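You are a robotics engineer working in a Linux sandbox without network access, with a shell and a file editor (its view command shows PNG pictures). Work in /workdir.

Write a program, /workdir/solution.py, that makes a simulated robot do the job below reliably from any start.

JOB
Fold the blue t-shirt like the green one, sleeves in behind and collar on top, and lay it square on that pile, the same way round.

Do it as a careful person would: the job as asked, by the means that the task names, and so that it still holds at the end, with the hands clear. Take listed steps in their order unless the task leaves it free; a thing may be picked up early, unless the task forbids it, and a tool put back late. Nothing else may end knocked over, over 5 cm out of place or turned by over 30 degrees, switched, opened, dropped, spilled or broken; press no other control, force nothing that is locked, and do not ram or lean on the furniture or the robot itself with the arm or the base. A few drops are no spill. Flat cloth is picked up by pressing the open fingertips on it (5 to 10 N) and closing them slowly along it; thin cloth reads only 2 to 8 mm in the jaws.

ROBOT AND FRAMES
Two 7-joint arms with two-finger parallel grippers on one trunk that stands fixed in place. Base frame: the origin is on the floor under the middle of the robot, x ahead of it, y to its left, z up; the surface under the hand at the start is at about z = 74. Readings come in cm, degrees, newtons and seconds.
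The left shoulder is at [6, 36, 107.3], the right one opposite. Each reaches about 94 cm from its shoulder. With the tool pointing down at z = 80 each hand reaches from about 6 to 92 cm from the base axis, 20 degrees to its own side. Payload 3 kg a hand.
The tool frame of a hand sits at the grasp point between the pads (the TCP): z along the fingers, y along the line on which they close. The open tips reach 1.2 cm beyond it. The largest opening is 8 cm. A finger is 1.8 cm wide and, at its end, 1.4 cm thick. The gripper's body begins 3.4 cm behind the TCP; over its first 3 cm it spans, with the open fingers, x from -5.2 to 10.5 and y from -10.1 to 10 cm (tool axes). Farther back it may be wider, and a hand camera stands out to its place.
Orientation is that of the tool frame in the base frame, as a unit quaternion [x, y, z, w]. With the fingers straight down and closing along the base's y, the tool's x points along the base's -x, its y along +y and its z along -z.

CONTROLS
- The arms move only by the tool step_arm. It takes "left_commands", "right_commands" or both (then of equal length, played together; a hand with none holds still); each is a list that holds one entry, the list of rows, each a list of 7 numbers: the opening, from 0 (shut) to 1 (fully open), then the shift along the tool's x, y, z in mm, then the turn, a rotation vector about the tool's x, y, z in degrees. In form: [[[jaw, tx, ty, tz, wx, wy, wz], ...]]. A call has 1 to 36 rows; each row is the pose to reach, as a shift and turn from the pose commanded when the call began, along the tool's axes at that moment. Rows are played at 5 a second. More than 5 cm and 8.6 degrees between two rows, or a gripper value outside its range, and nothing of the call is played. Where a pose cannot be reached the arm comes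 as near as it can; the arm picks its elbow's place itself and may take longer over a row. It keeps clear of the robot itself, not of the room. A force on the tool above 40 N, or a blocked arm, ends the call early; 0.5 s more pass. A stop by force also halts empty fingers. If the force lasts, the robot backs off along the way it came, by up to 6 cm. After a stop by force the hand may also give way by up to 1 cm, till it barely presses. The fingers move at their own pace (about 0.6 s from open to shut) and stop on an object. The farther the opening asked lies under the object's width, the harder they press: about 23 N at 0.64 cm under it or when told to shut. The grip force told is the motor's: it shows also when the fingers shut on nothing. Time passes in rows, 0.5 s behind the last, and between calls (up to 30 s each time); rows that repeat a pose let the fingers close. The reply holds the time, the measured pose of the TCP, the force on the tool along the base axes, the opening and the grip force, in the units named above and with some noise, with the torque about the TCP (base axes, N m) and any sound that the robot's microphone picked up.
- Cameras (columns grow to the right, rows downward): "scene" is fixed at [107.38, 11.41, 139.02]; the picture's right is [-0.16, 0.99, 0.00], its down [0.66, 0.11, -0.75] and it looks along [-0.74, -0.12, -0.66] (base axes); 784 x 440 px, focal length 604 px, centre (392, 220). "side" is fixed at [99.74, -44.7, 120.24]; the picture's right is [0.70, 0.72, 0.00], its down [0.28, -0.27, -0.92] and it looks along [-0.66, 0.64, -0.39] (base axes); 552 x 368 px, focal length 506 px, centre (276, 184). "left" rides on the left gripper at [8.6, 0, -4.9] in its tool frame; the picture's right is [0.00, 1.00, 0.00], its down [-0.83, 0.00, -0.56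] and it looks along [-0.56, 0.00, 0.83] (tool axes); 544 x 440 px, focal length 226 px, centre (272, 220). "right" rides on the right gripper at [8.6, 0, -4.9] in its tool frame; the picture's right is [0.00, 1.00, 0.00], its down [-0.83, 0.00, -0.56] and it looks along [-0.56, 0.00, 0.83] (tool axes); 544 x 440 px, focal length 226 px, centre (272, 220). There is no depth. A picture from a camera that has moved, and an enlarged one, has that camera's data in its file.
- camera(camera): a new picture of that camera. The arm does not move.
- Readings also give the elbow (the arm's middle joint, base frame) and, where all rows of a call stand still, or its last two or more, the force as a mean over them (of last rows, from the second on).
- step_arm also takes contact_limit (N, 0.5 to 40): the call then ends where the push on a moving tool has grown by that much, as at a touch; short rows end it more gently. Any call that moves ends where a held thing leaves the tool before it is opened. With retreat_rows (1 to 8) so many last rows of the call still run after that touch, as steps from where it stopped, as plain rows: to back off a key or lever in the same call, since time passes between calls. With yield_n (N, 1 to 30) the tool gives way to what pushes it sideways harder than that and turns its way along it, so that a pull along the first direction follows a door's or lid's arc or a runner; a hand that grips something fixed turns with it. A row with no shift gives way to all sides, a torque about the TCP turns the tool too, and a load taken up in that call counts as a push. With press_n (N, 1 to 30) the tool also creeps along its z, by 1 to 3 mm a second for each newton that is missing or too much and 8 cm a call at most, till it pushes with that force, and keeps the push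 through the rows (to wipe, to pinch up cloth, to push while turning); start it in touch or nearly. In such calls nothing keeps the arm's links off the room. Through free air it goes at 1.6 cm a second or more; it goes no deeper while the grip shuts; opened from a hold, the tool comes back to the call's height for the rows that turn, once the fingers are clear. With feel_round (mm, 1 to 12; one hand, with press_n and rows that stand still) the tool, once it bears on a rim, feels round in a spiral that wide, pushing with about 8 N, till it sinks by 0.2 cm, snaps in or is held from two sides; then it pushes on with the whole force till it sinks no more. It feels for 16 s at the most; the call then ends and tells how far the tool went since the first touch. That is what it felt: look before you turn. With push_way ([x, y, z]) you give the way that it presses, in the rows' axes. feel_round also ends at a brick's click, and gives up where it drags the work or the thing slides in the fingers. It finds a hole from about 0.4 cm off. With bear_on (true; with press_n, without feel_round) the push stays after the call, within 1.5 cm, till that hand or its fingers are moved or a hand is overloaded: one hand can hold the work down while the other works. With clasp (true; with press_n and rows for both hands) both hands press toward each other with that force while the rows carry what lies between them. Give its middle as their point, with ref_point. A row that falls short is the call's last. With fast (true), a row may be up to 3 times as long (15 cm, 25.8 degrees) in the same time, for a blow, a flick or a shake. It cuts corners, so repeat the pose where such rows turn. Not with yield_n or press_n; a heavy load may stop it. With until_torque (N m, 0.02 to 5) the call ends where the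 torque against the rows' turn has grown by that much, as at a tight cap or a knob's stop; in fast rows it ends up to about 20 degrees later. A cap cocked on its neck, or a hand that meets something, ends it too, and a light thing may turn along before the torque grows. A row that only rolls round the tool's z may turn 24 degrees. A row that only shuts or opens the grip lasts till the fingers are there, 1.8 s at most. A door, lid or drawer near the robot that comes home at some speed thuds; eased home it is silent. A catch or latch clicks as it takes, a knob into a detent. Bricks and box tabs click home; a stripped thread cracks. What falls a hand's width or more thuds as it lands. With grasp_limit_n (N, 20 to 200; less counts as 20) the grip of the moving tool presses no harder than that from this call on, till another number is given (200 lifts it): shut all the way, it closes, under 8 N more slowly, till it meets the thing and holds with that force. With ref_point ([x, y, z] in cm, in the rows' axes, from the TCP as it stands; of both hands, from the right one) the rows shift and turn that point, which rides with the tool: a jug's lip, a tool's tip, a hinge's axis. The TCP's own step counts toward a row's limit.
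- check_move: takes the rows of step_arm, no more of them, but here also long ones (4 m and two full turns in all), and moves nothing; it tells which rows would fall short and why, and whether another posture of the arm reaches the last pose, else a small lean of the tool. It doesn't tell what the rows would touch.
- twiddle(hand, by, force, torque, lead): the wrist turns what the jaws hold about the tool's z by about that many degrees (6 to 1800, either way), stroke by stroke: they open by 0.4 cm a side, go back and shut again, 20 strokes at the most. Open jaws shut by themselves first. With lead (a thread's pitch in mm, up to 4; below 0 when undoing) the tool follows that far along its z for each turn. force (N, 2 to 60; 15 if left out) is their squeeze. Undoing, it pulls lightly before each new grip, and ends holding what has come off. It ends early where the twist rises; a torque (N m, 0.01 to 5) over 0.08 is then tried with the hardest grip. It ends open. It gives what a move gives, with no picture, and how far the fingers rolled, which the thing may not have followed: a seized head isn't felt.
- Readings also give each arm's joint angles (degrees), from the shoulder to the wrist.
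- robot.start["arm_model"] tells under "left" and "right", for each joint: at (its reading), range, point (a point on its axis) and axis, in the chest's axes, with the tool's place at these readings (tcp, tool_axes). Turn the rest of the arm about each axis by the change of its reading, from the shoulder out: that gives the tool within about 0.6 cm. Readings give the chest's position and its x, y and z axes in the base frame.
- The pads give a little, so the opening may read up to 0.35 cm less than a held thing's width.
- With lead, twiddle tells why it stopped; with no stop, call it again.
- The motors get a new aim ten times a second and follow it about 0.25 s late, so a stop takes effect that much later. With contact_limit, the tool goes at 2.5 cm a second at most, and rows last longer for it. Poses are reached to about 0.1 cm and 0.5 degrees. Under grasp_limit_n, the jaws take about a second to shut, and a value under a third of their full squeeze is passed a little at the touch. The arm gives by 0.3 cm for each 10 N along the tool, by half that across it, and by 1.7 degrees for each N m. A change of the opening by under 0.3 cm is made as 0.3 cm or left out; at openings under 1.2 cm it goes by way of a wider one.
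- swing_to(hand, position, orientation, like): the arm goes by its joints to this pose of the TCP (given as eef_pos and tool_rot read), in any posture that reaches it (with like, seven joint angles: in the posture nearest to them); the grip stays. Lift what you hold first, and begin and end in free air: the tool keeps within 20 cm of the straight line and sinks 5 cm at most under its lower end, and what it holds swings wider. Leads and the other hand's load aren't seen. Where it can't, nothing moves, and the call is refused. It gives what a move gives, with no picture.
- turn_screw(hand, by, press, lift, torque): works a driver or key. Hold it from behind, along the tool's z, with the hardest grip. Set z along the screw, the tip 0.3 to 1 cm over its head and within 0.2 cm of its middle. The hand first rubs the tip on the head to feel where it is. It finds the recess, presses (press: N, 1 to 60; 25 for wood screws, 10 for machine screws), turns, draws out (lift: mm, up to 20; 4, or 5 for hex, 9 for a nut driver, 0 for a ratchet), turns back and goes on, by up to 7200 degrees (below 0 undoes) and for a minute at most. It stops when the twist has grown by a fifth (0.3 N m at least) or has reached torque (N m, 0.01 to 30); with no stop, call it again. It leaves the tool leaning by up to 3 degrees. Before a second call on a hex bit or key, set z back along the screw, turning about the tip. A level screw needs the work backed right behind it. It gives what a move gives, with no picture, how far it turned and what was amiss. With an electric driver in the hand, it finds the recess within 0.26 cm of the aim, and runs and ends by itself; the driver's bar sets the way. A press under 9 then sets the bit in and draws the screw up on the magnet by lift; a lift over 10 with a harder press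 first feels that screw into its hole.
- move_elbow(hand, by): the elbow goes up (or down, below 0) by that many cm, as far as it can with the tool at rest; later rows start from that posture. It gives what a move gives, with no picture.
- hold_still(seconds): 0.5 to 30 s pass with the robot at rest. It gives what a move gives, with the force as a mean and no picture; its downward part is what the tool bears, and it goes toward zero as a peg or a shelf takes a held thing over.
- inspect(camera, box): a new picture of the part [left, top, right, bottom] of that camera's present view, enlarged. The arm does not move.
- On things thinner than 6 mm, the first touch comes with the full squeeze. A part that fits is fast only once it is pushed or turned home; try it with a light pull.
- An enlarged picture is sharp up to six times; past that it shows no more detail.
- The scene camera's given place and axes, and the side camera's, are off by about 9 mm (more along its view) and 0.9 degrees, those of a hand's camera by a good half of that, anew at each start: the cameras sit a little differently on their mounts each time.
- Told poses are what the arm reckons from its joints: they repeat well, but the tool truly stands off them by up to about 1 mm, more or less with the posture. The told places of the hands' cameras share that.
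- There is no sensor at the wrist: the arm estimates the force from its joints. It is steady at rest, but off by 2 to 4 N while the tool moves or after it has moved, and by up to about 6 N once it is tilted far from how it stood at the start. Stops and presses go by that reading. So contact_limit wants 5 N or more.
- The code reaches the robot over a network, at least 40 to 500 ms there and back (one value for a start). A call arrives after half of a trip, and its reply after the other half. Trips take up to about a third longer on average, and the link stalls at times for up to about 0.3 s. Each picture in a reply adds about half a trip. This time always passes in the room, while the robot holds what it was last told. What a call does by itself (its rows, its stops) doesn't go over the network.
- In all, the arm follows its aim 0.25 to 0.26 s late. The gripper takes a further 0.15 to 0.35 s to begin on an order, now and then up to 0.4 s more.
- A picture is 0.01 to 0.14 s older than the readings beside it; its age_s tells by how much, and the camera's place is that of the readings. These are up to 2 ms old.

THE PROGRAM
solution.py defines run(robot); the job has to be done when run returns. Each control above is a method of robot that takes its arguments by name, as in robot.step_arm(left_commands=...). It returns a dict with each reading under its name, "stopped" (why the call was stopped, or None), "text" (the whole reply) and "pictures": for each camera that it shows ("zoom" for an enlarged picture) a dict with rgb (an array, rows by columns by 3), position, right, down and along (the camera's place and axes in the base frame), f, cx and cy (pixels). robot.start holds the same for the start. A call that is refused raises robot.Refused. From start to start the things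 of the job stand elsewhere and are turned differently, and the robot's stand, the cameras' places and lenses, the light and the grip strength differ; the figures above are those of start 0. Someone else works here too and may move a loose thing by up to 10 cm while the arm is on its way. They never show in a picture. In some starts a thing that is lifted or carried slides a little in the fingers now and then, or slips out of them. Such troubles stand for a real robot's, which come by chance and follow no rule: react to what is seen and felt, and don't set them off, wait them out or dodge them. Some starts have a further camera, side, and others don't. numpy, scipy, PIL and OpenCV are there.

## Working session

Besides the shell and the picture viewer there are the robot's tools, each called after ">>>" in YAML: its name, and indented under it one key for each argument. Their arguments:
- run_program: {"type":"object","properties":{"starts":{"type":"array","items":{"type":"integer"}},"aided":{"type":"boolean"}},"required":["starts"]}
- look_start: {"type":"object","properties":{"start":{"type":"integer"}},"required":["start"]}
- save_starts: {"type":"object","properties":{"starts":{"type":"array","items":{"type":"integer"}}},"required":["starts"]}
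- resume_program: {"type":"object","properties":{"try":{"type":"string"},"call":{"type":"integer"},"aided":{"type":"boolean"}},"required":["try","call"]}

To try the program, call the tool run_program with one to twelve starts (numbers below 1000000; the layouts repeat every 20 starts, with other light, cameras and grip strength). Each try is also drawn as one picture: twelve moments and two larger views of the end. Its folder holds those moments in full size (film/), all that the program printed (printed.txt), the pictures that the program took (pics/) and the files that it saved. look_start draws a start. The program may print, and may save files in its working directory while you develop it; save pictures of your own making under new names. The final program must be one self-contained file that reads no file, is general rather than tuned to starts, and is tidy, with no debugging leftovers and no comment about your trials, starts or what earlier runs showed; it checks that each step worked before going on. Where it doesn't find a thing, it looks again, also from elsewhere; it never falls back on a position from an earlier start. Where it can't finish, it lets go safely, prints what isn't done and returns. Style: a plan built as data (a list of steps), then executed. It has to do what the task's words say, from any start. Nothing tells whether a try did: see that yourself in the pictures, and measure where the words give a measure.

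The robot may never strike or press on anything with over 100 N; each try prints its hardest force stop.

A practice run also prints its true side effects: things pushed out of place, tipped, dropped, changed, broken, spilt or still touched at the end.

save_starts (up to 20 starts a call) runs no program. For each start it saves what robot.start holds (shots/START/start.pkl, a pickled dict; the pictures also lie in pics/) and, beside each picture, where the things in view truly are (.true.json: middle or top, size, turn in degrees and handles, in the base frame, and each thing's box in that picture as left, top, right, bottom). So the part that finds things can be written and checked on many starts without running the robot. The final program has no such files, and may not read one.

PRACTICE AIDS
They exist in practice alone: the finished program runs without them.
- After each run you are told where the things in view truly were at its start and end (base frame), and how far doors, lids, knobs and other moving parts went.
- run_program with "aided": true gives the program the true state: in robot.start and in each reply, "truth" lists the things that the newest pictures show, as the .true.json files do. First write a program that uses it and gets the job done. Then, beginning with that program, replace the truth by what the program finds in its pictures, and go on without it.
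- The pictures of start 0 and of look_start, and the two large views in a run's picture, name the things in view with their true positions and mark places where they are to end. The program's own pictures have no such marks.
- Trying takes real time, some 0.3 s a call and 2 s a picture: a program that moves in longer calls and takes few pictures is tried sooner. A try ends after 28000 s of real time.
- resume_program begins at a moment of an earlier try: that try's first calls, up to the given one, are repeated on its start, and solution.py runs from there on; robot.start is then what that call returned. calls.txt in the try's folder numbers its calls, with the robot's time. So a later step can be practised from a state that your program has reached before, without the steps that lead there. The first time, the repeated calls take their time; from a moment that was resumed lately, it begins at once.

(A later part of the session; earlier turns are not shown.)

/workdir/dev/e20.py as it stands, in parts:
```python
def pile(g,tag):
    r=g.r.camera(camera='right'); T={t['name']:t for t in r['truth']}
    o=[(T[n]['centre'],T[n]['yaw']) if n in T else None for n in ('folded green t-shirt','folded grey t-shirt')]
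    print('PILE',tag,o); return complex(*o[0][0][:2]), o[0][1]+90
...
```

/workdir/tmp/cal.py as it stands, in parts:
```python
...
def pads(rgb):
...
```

View /workdir/tmp/v.jpg

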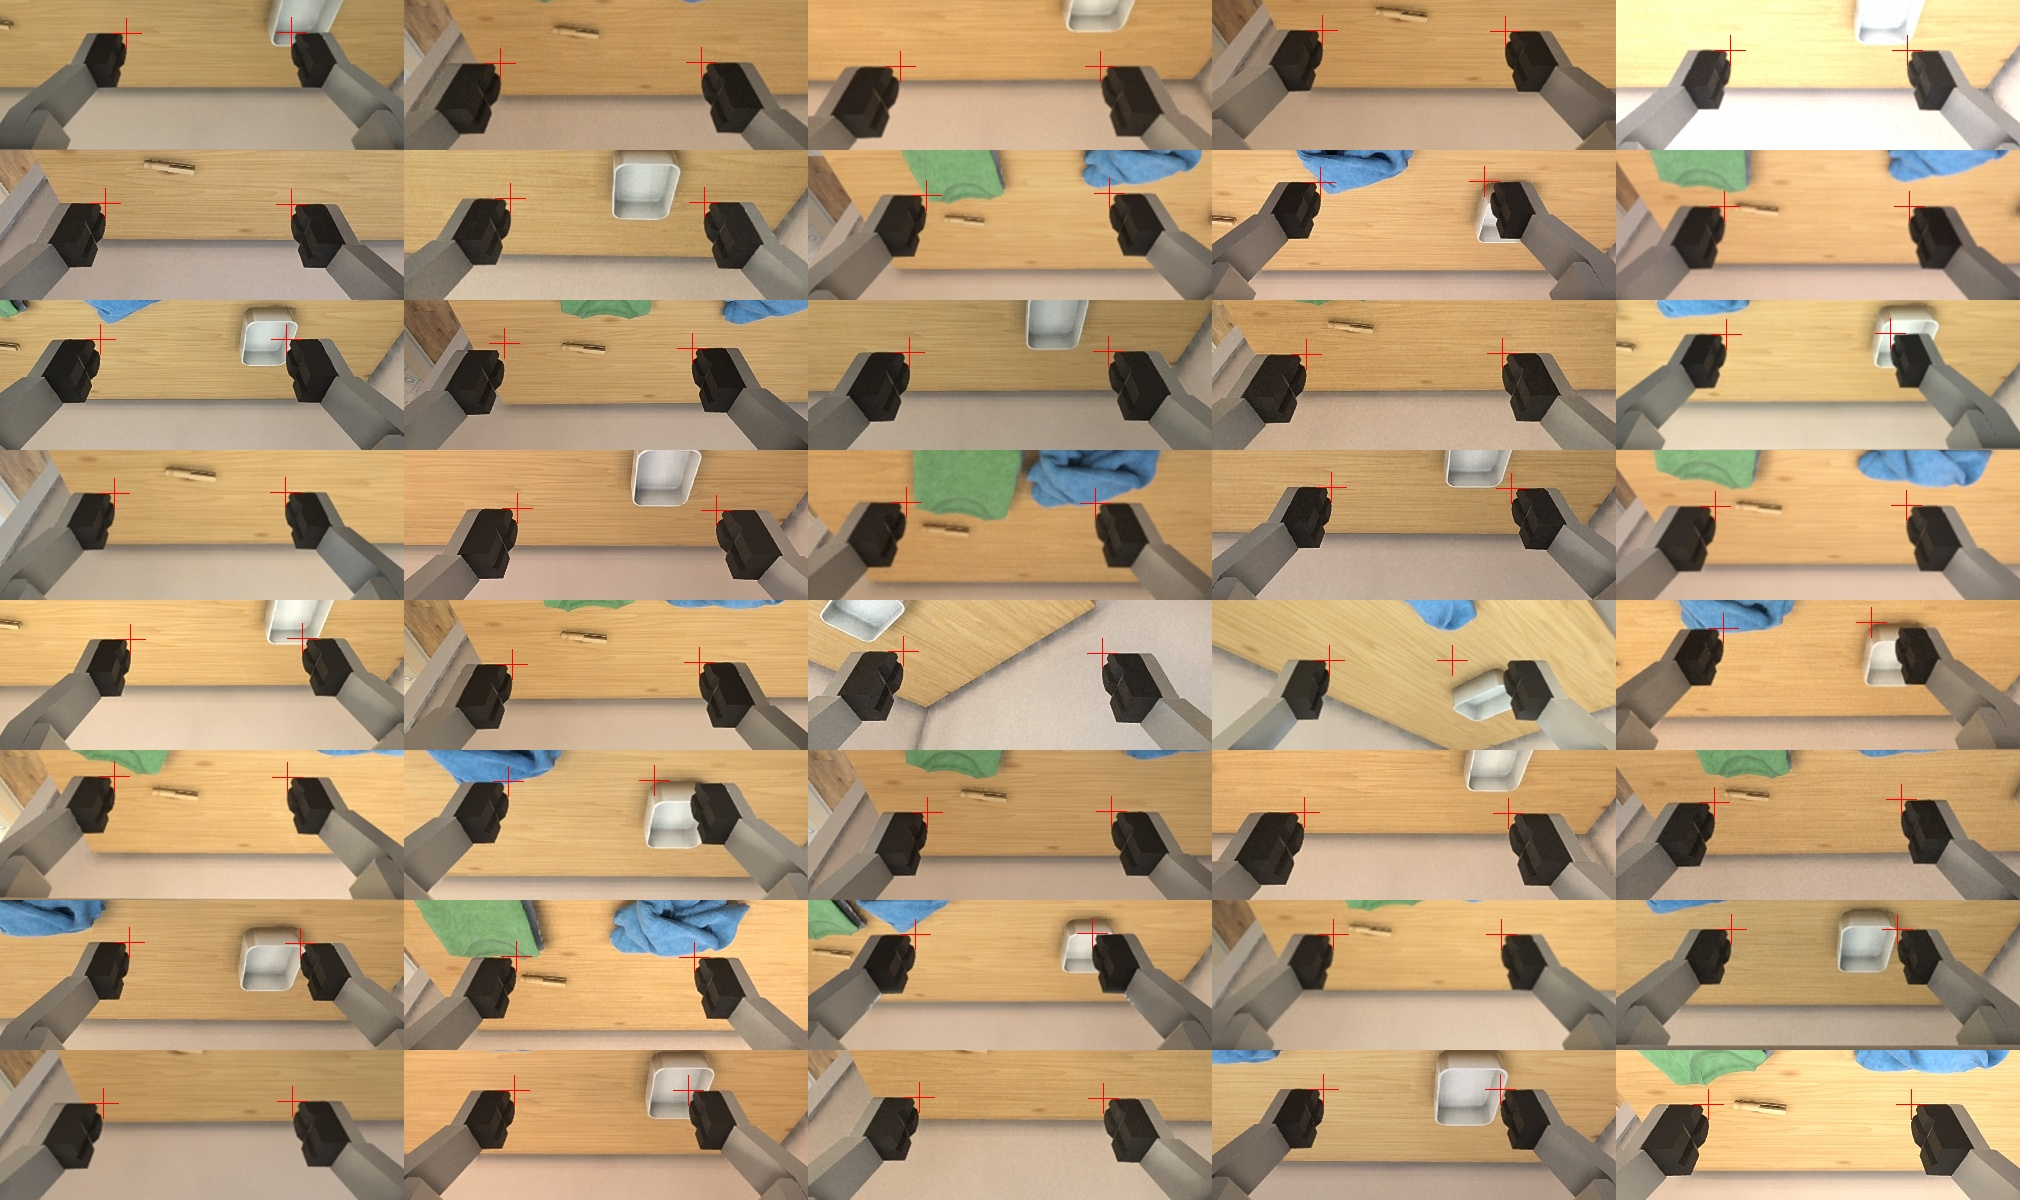

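```bash
mkdir -p /workdir/src; cd /workdir; cat > src/a_base.py <<'EOF'
"""Fold the blue t-shirt like the green one and leave it square on the pile.

Units are cm, degrees and newtons. Places on the table are complex numbers x + iy.
"""
from collections import namedtuple

import cv2
import numpy as np
from scipy import ndimage, optimize
from scipy.spatial.transform import Rotation

HANDS = ("left", "right")
SIDE = {"left": 1, "right": -1}
OTHER = {"left": "right", "right": "left"}
SHOULDER = {"left": np.array([6.0, 36.0, 107.3]), "right": np.array([6.0, -36.0, 107.3])}
TABLE = 74.0
PILE_TOP = TABLE + 4.2
TOUCH = 1.6  # height of the TCP over a surface on which the fingertips rest
UP = np.array([0.0, 0.0, 1.0])


class Failed(Exception):
    """A step did not do what it should."""


# ---------------------------------------------------------------- geometry

def cis(degrees):
    return np.exp(1j * np.radians(degrees))


def heading(vector):
    return np.degrees(np.angle(vector))


def wrap(degrees, period=360):
    return (degrees + period / 2) % period - period / 2


def at(place, z):
    return np.array([place.real, place.imag, z], float)


def flat(point):
    return complex(point[0], point[1])


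def tool(spin, lean=0.0, toward=None):
    """Fingers down, the camera opposite the heading spin, the tips leaning toward a heading."""
    toward = np.radians(spin if toward is None else toward)
    tilt = Rotation.from_rotvec(np.radians(lean) * np.array([np.sin(toward), -np.cos(toward), 0.0]))
    return tilt * Rotation.from_euler("z", spin, degrees=True) * Rotation.from_quat([0, 1, 0, 0])


def bearing(hand, place):
    return heading(place - flat(SHOULDER[hand]))


def spare_reach(hand, point, rot):
    """How much farther the wrist could be from the shoulder in this pose."""
    axis = rot.apply(UP)
    span = point - 20.7 * axis - SHOULDER[hand]
    along = span @ axis
    return 71.9 - np.hypot(np.linalg.norm(span - along * axis) - 8.8, along)


def within_reach(hand, point, rot, spare=2.0):
    """The orientation rot, leaned away from the shoulder as far as the point calls for."""
    away = np.radians(bearing(hand, flat(point)))
    axis = np.array([np.sin(away), -np.cos(away), 0.0])
    options = [Rotation.from_rotvec(np.radians(lean) * axis) * rot for lean in range(0, 56, 2)]
    return max(options, key=lambda option: min(spare_reach(hand, point, option), spare))


Way = namedtuple("Way", "point rot jaw", defaults=(None, None, None))


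def way(hand, place, z, rot, jaw=None):
    point = at(place, z)
    return Way(point, within_reach(hand, point, rot), jaw)


def radial(hand, place, z, lean=0.0, jaw=None):
    """A pose whose jaws close across the line from the shoulder."""
    return way(hand, place, z, tool(bearing(hand, place), lean), jaw)


# ---------------------------------------------------------------- the robot

class Rig:
    """Moves the hands through poses in the base frame and takes corrected pictures."""

    def __init__(self, robot):
        self.robot = robot
        self.state = robot.start
        self.aim = {hand: self.pose(hand) for hand in HANDS}
        self.jaw = {hand: 0.0 if self.width(hand) < 1.5 else min(self.width(hand) / 8, 1.0) for hand in HANDS}
        self.mount = {hand: (np.zeros(3), 0.0) for hand in HANDS}

    def pose(self, hand):
        return np.array(self.state[hand + "_eef_pos"], float), Rotation.from_quat(self.state[hand + "_tool_rot"])

    def point(self, hand):
        return self.pose(hand)[0]

    def width(self, hand):
        return self.state[hand + "_gripper_width"]

    def holds(self, hand):
        return self.jaw[hand] == 0 and self.width(hand) > 0.06

    def require_hold(self, *hands):
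        for hand in hands:
            if not self.holds(hand):
                raise Failed(f"the {hand} hand has no cloth")

    def call(self, name, **arguments):
        try:
            self.state = getattr(self.robot, name)(**arguments)
        except self.robot.Refused as refusal:
            raise Failed(f"{name} was refused: {refusal}") from None

    def play(self, tracks, may_stop=False, **options):
        """Play one list of poses per hand, all of one length."""
        for first in range(0, len(next(iter(tracks.values()))), 36):
            rows = {}
            for hand, track in tracks.items():
                point, rot = self.aim[hand]
                rows[hand + "_commands"] = [[
                    np.r_[w.jaw, rot.inv().apply(w.point - point) * 10,
                          (rot.inv() * w.rot).as_rotvec(degrees=True)].tolist()
                    for w in track[first:first + 36]]]
            self.call("step_arm", **rows, **options)
            stopped, worst = self.state["stopped"], 0.0
            for hand, track in tracks.items():
                last = track[first:first + 36][-1]
                miss = np.linalg.norm(self.point(hand) - last.point)
                worst = max(worst, miss)
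                follows = not stopped and "press_n" not in options and miss < 0.8
                self.aim[hand] = (last.point, last.rot) if follows else self.pose(hand)
                if not stopped or self.jaw[hand] > 0:
                    self.jaw[hand] = last.jaw
            if stopped and may_stop:
                return
            if stopped:
                raise Failed(f"the arm was stopped: {stopped}")
            if worst > 2.5 and "press_n" not in options:
                raise Failed("a hand fell short of its pose")

    def move(self, ways, step=4.5, **options):
        """Go through each hand's waypoints, the hands keeping time with each other."""
        now = {hand: Way(*self.aim[hand], self.jaw[hand]) for hand in ways}
        tracks = {hand: [] for hand in ways}
        for index in range(max(map(len, ways.values()))):
            goal = {}
            for hand, points in ways.items():
                given = points[min(index, len(points) - 1)]
                goal[hand] = Way(*(old if new is None else new for old, new in zip(now[hand], given)))
            turn = {hand: (now[hand].rot.inv() * goal[hand].rot).as_rotvec() for hand in ways}
            count = int(max(max(np.linalg.norm(goal[hand].point - now[hand].point) / step,
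                                np.degrees(np.linalg.norm(turn[hand])) / 8) for hand in ways)) + 1
            for hand in ways:
                a, b = now[hand], goal[hand]
                tracks[hand] += [Way(a.point + (b.point - a.point) * t, a.rot * Rotation.from_rotvec(turn[hand] * t),
                                     a.jaw * (1 - t) + b.jaw * t) for t in np.arange(1, count + 1) / count]
            now = goal
        self.play(tracks, **options)

    def swing(self, hand, goal):
        """Go to a pose in free air, in a posture with the elbow outward."""
        like = [-SIDE[hand] * bearing(hand, flat(goal.point)) - 35, 25, 35, 100, -20, 60, 0]
        self.call("swing_to", hand=hand, position=goal.point.tolist(),
                  orientation=goal.rot.as_quat().tolist(), like=like)
        self.aim[hand] = self.pose(hand)
        if self.state["stopped"]:
            raise Failed(f"the arm was stopped: {self.state['stopped']}")
        if goal.jaw is not None and abs(goal.jaw - self.jaw[hand]) > 0.01:
            self.move({hand: [Way(jaw=goal.jaw)]})

    def pinch(self, spots, surface=TABLE, opening=0.55, force=7.5, hover=0.3):
        """Press the open fingertips on the cloth and close them; spots maps hands to (place, rot)."""
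        self.move({hand: [Way(at(place, surface + 9), rot, opening), Way(at(place, surface + TOUCH + hover))]
                   for hand, (place, rot) in spots.items()})
        jaws = [opening] * 3 + [opening / 2, 0, 0]
        self.play({hand: [Way(*self.aim[hand], jaw) for jaw in jaws] for hand in spots}, press_n=force)

    def picture(self, hand, around=None):
        """A picture of the hand's camera, enlarged to the given points if there are any."""
        if around is None:
            return self.corrected(hand, self.robot.camera(camera=hand)["pictures"][hand])
        point, rot = self.pose(hand)
        lens = dict(position=point + rot.apply([8.6, 0, -4.9]), right=rot.apply([0, 1, 0]),
                    down=rot.apply([-0.83, 0, -0.56]), along=rot.apply([-0.56, 0, 0.83]), f=226, cx=272, cy=220)
        pixels = project(lens, np.array(around))
        box = np.clip(np.r_[pixels.min(0), pixels.max(0)], 0, [544, 440] * 2).astype(int).tolist()
        return self.corrected(hand, self.robot.inspect(camera=hand, box=box)["pictures"]["zoom"])

    def corrected(self, hand, picture):
        shift, roll = self.mount[hand]
        right, down, along = (np.array(picture[key], float) for key in ("right", "down", "along"))
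        return dict(picture, position=picture["position"] + shift @ [right, down, along],
                    right=right + roll * down, down=down - roll * right, along=along)

EOF
cat > src/b_see.py <<'EOF'

# ---------------------------------------------------------------- pictures

def project(picture, points):
    offset = points - np.asarray(picture["position"])
    depth = np.maximum(offset @ picture["along"], 1e-3)
    return np.stack([picture["cx"] + picture["f"] * (offset @ picture["right"]) / depth,
                     picture["cy"] + picture["f"] * (offset @ picture["down"]) / depth], -1)


def mount_error(pictures):
    """Shift and roll of a hand's camera on its mount, from where it shows the open finger pads."""
    bright = np.max([cv2.GaussianBlur(p["rgb"].max(2).astype(np.float32), (0, 0), 0.8) for p in pictures], 0)
    corners = []
    for left in (70, 304):
        window = cv2.resize(bright[250:400, left:left + 170], None, fx=4, fy=4, interpolation=cv2.INTER_CUBIC)
        smooth = cv2.blur(window, (81, 81))
        seed = np.unravel_index(smooth.argmin(), smooth.shape)
        dark = window < 0.67 * smooth[seed] + 0.33 * np.percentile(window, 75)
        labels = ndimage.label(cv2.morphologyEx(dark.astype(np.uint8), cv2.MORPH_OPEN, np.ones((9, 9))))[0]
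        rows, columns = np.nonzero(labels == labels[seed])
        columns = columns[rows < rows.min() + 180]
        corners.append((left + (columns.max() + 1 if left < 272 else columns.min()) / 4, 250 + rows.min() / 4))
    (u0, v0), (u1, v1) = corners
    depth = 226 * 8 / max(u1 - u0, 1)
    shift = np.array([-((u0 + u1) / 2 - 272) * depth / 226,
                      3.22 - ((v0 + v1) / 2 - 220) * (depth - 0.5) / 226, 9.85 - depth])
    roll = (v0 - v1) / max(u1 - u0, 1)
    if np.linalg.norm(shift) > 2 or abs(roll) > 0.04:
        return None
    return shift + [roll * 3.22, 0, 0], roll


def colours(rgb):
    """Masks of the blue cloth, its red print, the green cloth and the wooden top."""
    red, green, blue = np.moveaxis(cv2.GaussianBlur(rgb, (0, 0), 0.7).astype(np.float32) + 4, -1, 0)
    return dict(blue=(blue > 1.12 * red) & (blue > 0.93 * green),
                print=(red > 1.75 * green) & (blue > 0.75 * green) & (red > 90),
                green=(green > 1.04 * red) & (green > 1.2 * blue),
                wood=(red > 1.33 * blue) & (green > 1.13 * blue) & (red >= green))


def largest(mask, opening=3):
    """The largest blob of a mask with its holes filled."""
    mask = cv2.morphologyEx(mask.astype(np.uint8), cv2.MORPH_OPEN, np.ones((opening, opening)))
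    labels, count = ndimage.label(mask)
    if not count:
        return mask > 0
    return ndimage.binary_fill_holes(labels == np.bincount(labels.ravel())[1:].argmax() + 1)


class Plan:
    """A picture laid flat on the level z: x runs up its rows and y to the left along its columns."""
    CELL = 0.2

    def __init__(self, picture, centre, z, half=(30, 40)):
        self.picture, self.z, self.corner = picture, z, centre + complex(*half)
        rows, columns = np.indices([round(2 * h / self.CELL) for h in half])
        self.places = self.corner - self.CELL * (rows + 1j * columns)
        points = np.stack([self.places.real, self.places.imag, np.full(rows.shape, z)], -1)
        pixels = project(picture, points).astype(np.float32) - 0.5
        self.rgb = cv2.remap(picture["rgb"], pixels[..., 0], pixels[..., 1], cv2.INTER_LINEAR)
        self.seen = self.rgb.any(2)
        self.masks = colours(self.rgb)
        self.shirt = largest(self.masks["blue"] | self.masks["print"])
        self.print = self.masks["print"] & self.shirt

    def sample(self, image, places):
        index = (self.corner - np.asarray(places)) / self.CELL
        return ndimage.map_coordinates(np.asarray(image, np.float32), [np.atleast_1d(index.real),
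                                                                      np.atleast_1d(index.imag)], order=1)

    def area(self, mask):
        return np.count_nonzero(mask) * self.CELL ** 2

    def depth_in(self, mask):
        """Distance of each cell from the mask's outline, above 0 inside."""
        return (ndimage.distance_transform_edt(mask) - ndimage.distance_transform_edt(~mask)) * self.CELL


Frame = namedtuple("Frame", "centre turn")
Box = namedtuple("Box", "frame length width")


def world(frame, local):
    return frame.centre + cis(frame.turn) * local


def local(frame, place):
    return (place - frame.centre) / cis(frame.turn)


def fit_box(places, turn):
    """The rectangle round a blob, its length within 45 degrees of the heading turn."""
    def spread(angle):
        spot = places / cis(angle)
        return np.percentile(spot.real, [3, 97]), np.percentile(spot.imag, [3, 97])

    for span, count in ((42, 29), (3, 13)):
        turn = min(turn + np.linspace(-span, span, count), key=lambda a: np.ptp(spread(a), axis=1).prod())
    along, across = spread(turn)
    return Box(Frame(complex(along.mean(), across.mean()) * cis(turn), turn),
               np.ptp(along) / 0.94, np.ptp(across) / 0.94)

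EOF
cat > tmp/cal2.py <<'EOF'
import pickle,json,glob
exec(open('src/a_base.py').read()+open('src/b_see.py').read())
M=[];E=[]
for s in range(20):
    st=pickle.load(open(f'shots/{s}/start.pkl','rb'))
    T={}
    for f in glob.glob(f'shots/{s}/pics/*.true.json'):
        for t in json.load(open(f))['things']: T[t['name']]=t
    class R: start=st
    g=Rig(R)
    for h in HANDS:
        m=mount_error([st['pictures'][h]])
        if m: g.mount[h]=m; M.append(np.r_[m[0],np.degrees(m[1])])
        else: print('none',s,h)
    t=T['folded green t-shirt']; c=flat(t['centre']); o=[]
    for p in (st['pictures']['right'],g.corrected('right',st['pictures']['right'])):
        pl=Plan(p,c,78.0,(20,20)); b=fit_box(pl.places[largest(pl.masks['green'])],0)
        o+=[(b.frame.centre-c).real,(b.frame.centre-c).imag,b.frame.turn-t['yaw']-90,b.length,b.width]
    print(s,np.round(o,1),np.round(M[-1],2)); 
    if s!=11:E.append(o)
np.set_printoptions(suppress=True,precision=2)
print(np.mean(M,0),np.std(M,0)); print(np.mean(E,0),np.std(E,0)); print(t)
EOF
python3 tmp/cal2.py
```

```text
0 [-0.7 -0.4 -1.5 21.  17.7 -1.   0.3 -1.  20.4 17.3] [ 0.2  -0.27  0.9   0.21]
1 [-2.1  0.1 -0.5 19.8 17.  -1.3 -0.1 -1.5 20.1 17.2] [-0.01  0.69 -0.   -0.23]
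2 [-0.8 -0.4 -1.  20.5 17.3 -0.9 -0.3 -1.  20.4 17.2] [ 0.14 -0.2   0.16 -0.31]
3 [-1.6  0.5  0.  20.6 17.2 -1.5  0.1 -1.  20.5 17.1] [-0.31  0.13  0.05  0.47]
4 [-1.2 -0.1 -1.5 20.9 17.3 -1.6  0.1 -1.5 20.7 17.1] [ 0.04 -0.34  0.12 -0.08]
5 [-1.9 -0.4  0.  20.4 17.2 -1.8 -0.   1.  20.2 17.1] [0.36 0.04 0.27 0.53]
6 [-0.8 -0.9 -1.5 20.9 17.7 -0.9 -0.2 -1.5 20.5 17.3] [ 0.42 -0.01  0.67  0.44]
7 [-1.3 -0.   0.  19.8 16.9 -1.4 -0.  -0.5 20.1 17.2] [ 0.11 -0.02 -0.66  0.25]
8 [-1.6 -0.4  1.5 20.8 17.4 -1.8  0.1  1.5 20.5 17.1] [ 0.37 -0.09  0.38 -0.22]
9 [-1.3 -0.1  0.5 20.9 17.4 -1.6  0.5 -1.  20.5 17.1] [ 0.29 -0.19  0.46  0.15]
10 [-0.7 -0.1  0.  20.6 17.5 -1.4  0.  -1.5 20.3 17.2] [ 0.05 -0.55  0.25  0.53]
11 [ 4.2  2.  -2.  15.3 11.9  3.4  1.7 -1.5 15.  11.9] [-0.1  -0.74 -0.53 -0.08]
12 [-2.8  1.  -2.5 19.6 16.6 -1.8  0.6  1.  20.2 17.1] [ 0.02  0.7  -0.57 -0.41]
13 [-0.6  0.6  1.  20.8 17.4 -1.3  0.3  1.5 20.5 17.2] [-0.4  -0.56  0.1   0.15]
14 [-0.7 -0.5  0.  20.9 17.5 -1.2  0.2 -1.  20.6 17.2] [ 0.48 -0.09  0.21  0.99]
15 [-1.5  0.3 -1.  20.1 17.1 -2.   0.5  0.  20.  17.2] [ 0.02 -0.49 -0.21 -0.16]
16 [-1.6  0.3 -0.5 19.9 16.8 -1.3  0.   0.  20.3 17.2] [-0.16  0.3  -0.79 -0.08]
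17 [-1.3 -0.2  3.  20.6 17.4 -1.2  0.2  0.5 20.4 17.3] [ 0.2  -0.04  0.41  0.6 ]
18 [-1.2  0.1  0.  20.4 17.2 -1.1 -0.  -1.  20.3 17.2] [-0.08  0.02  0.12 -0.39]
19 [-0.7 -1.  -1.5 21.  18.1 -0.7 -0.2 -1.5 20.4 17.6] [0.32 0.07 0.94 0.07]
[0.08 0.06 0.01 0.03] [0.3  0.36 0.59 0.4 ]
[-1.27 -0.09 -0.29 20.49 17.3  -1.37  0.12 -0.45 20.38 17.21] [0.56 0.5  1.23 0.43 0.35 0.34 0.23 1.04 0.18 0.12]
{'name': 'folded green t-shirt', 'centre': [68.9, -44.9, 77.1], 'size': [18.9, 22.9, 2.1], 'yaw': -69.0, 'tilt': 0, 'foot_top_z': [76.1, 78.2]}
```

```bash
cd /workdir; cat > tmp/cal3.py <<'EOF'
import pickle,json,glob
exec(open('src/a_base.py').read()+open('src/b_see.py').read())
ims=[]
for s in (1,2,7,18):
    st=pickle.load(open(f'shots/{s}/start.pkl','rb'))
    T={}
    for f in glob.glob(f'shots/{s}/pics/*.true.json'):
        for t in json.load(open(f))['things']: T[t['name']]=t
    class R: start=st
    g=Rig(R); h='right'; g.mount[h]=mount_error([st['pictures'][h]])
    t=T['folded green t-shirt']; c=flat(t['centre'])
    Plan.CELL=0.07
    pl=Plan(g.corrected('right',st['pictures']['right']),c,77.5,(17,17)); im=pl.rgb[:,:,::-1].copy()
    for n,col in (('folded green t-shirt',(0,0,255)),('folded grey t-shirt',(255,255,255))):
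        if n not in T: continue
        t=T[n]; print(t)
        F=Frame(flat(t['centre']),t['yaw']+90); a,b=t['size'][1]/2,t['size'][0]/2
        q=(pl.corner-world(F,np.array([a+1j*b,a-1j*b,-a-1j*b,-a+1j*b])))/pl.CELL
        cv2.polylines(im,[np.c_[q.imag,q.real].astype(np.int32)],True,col,1)
    ims.append(im)
cv2.imwrite('tmp/v.jpg',np.hstack(ims))
EOF
python3 tmp/cal3.py; python3 -c "
import cv2
a=cv2.imread('/workdir/start0/pics/000_side.png'); b=cv2.imread('/workdir/start0/pics/000_scene.png'); print(a.shape)
cv2.imwrite('/workdir/tmp/w.jpg',cv2.resize(a,None,fx=2,fy=2,interpolation=cv2.INTER_CUBIC))"
```

```text
{'name': 'folded green t-shirt', 'centre': [69.9, -35.4, 77.1], 'size': [18.9, 22.9, 2.1], 'yaw': -66.0, 'tilt': 0, 'foot_top_z': [76.1, 78.2]}
{'name': 'folded grey t-shirt', 'centre': [70.6, -34.7, 75.0], 'size': [18.9, 22.9, 2.1], 'yaw': -68.0, 'tilt': 0, 'foot_top_z': [73.8, 76.2]}
{'name': 'folded green t-shirt', 'centre': [69.6, -34.8, 77.1], 'size': [18.9, 22.9, 2.1], 'yaw': -87.0, 'tilt': 0, 'foot_top_z': [76.1, 78.2], 'box': [0, 226, 5, 235]}
{'name': 'folded grey t-shirt', 'centre': [70.7, -34.2, 75.0], 'size': [18.9, 22.9, 2.1], 'yaw': -90.0, 'tilt': 0, 'foot_top_z': [73.8, 76.2], 'box': [0, 206, 19, 238]}
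{'name': 'folded green t-shirt', 'centre': [69.6, -36.1, 77.1], 'size': [18.9, 22.9, 2.1], 'yaw': -82.0, 'tilt': 0, 'foot_top_z': [76.1, 78.2], 'box': [0, 206, 57, 278]}
{'name': 'folded grey t-shirt', 'centre': [70.7, -35.0, 75.0], 'size': [18.9, 22.9, 2.1], 'yaw': -84.0, 'tilt': 0, 'foot_top_z': [73.8, 76.2], 'box': [0, 185, 67, 269]}
{'name': 'folded green t-shirt', 'centre': [68.8, -36.2, 77.1], 'size': [18.9, 22.9, 2.1], 'yaw': -75.0, 'tilt': 0, 'foot_top_z': [76.1, 78.2], 'box': [0, 218, 42, 271]}
{'name': 'folded grey t-shirt', 'centre': [69.7, -35.0, 75.0], 'size': [18.9, 22.9, 2.1], 'yaw': -78.0, 'tilt': 0, 'foot_top_z': [73.8, 76.2], 'box': [0, 197, 55, 268]}
(368, 552, 3)
```

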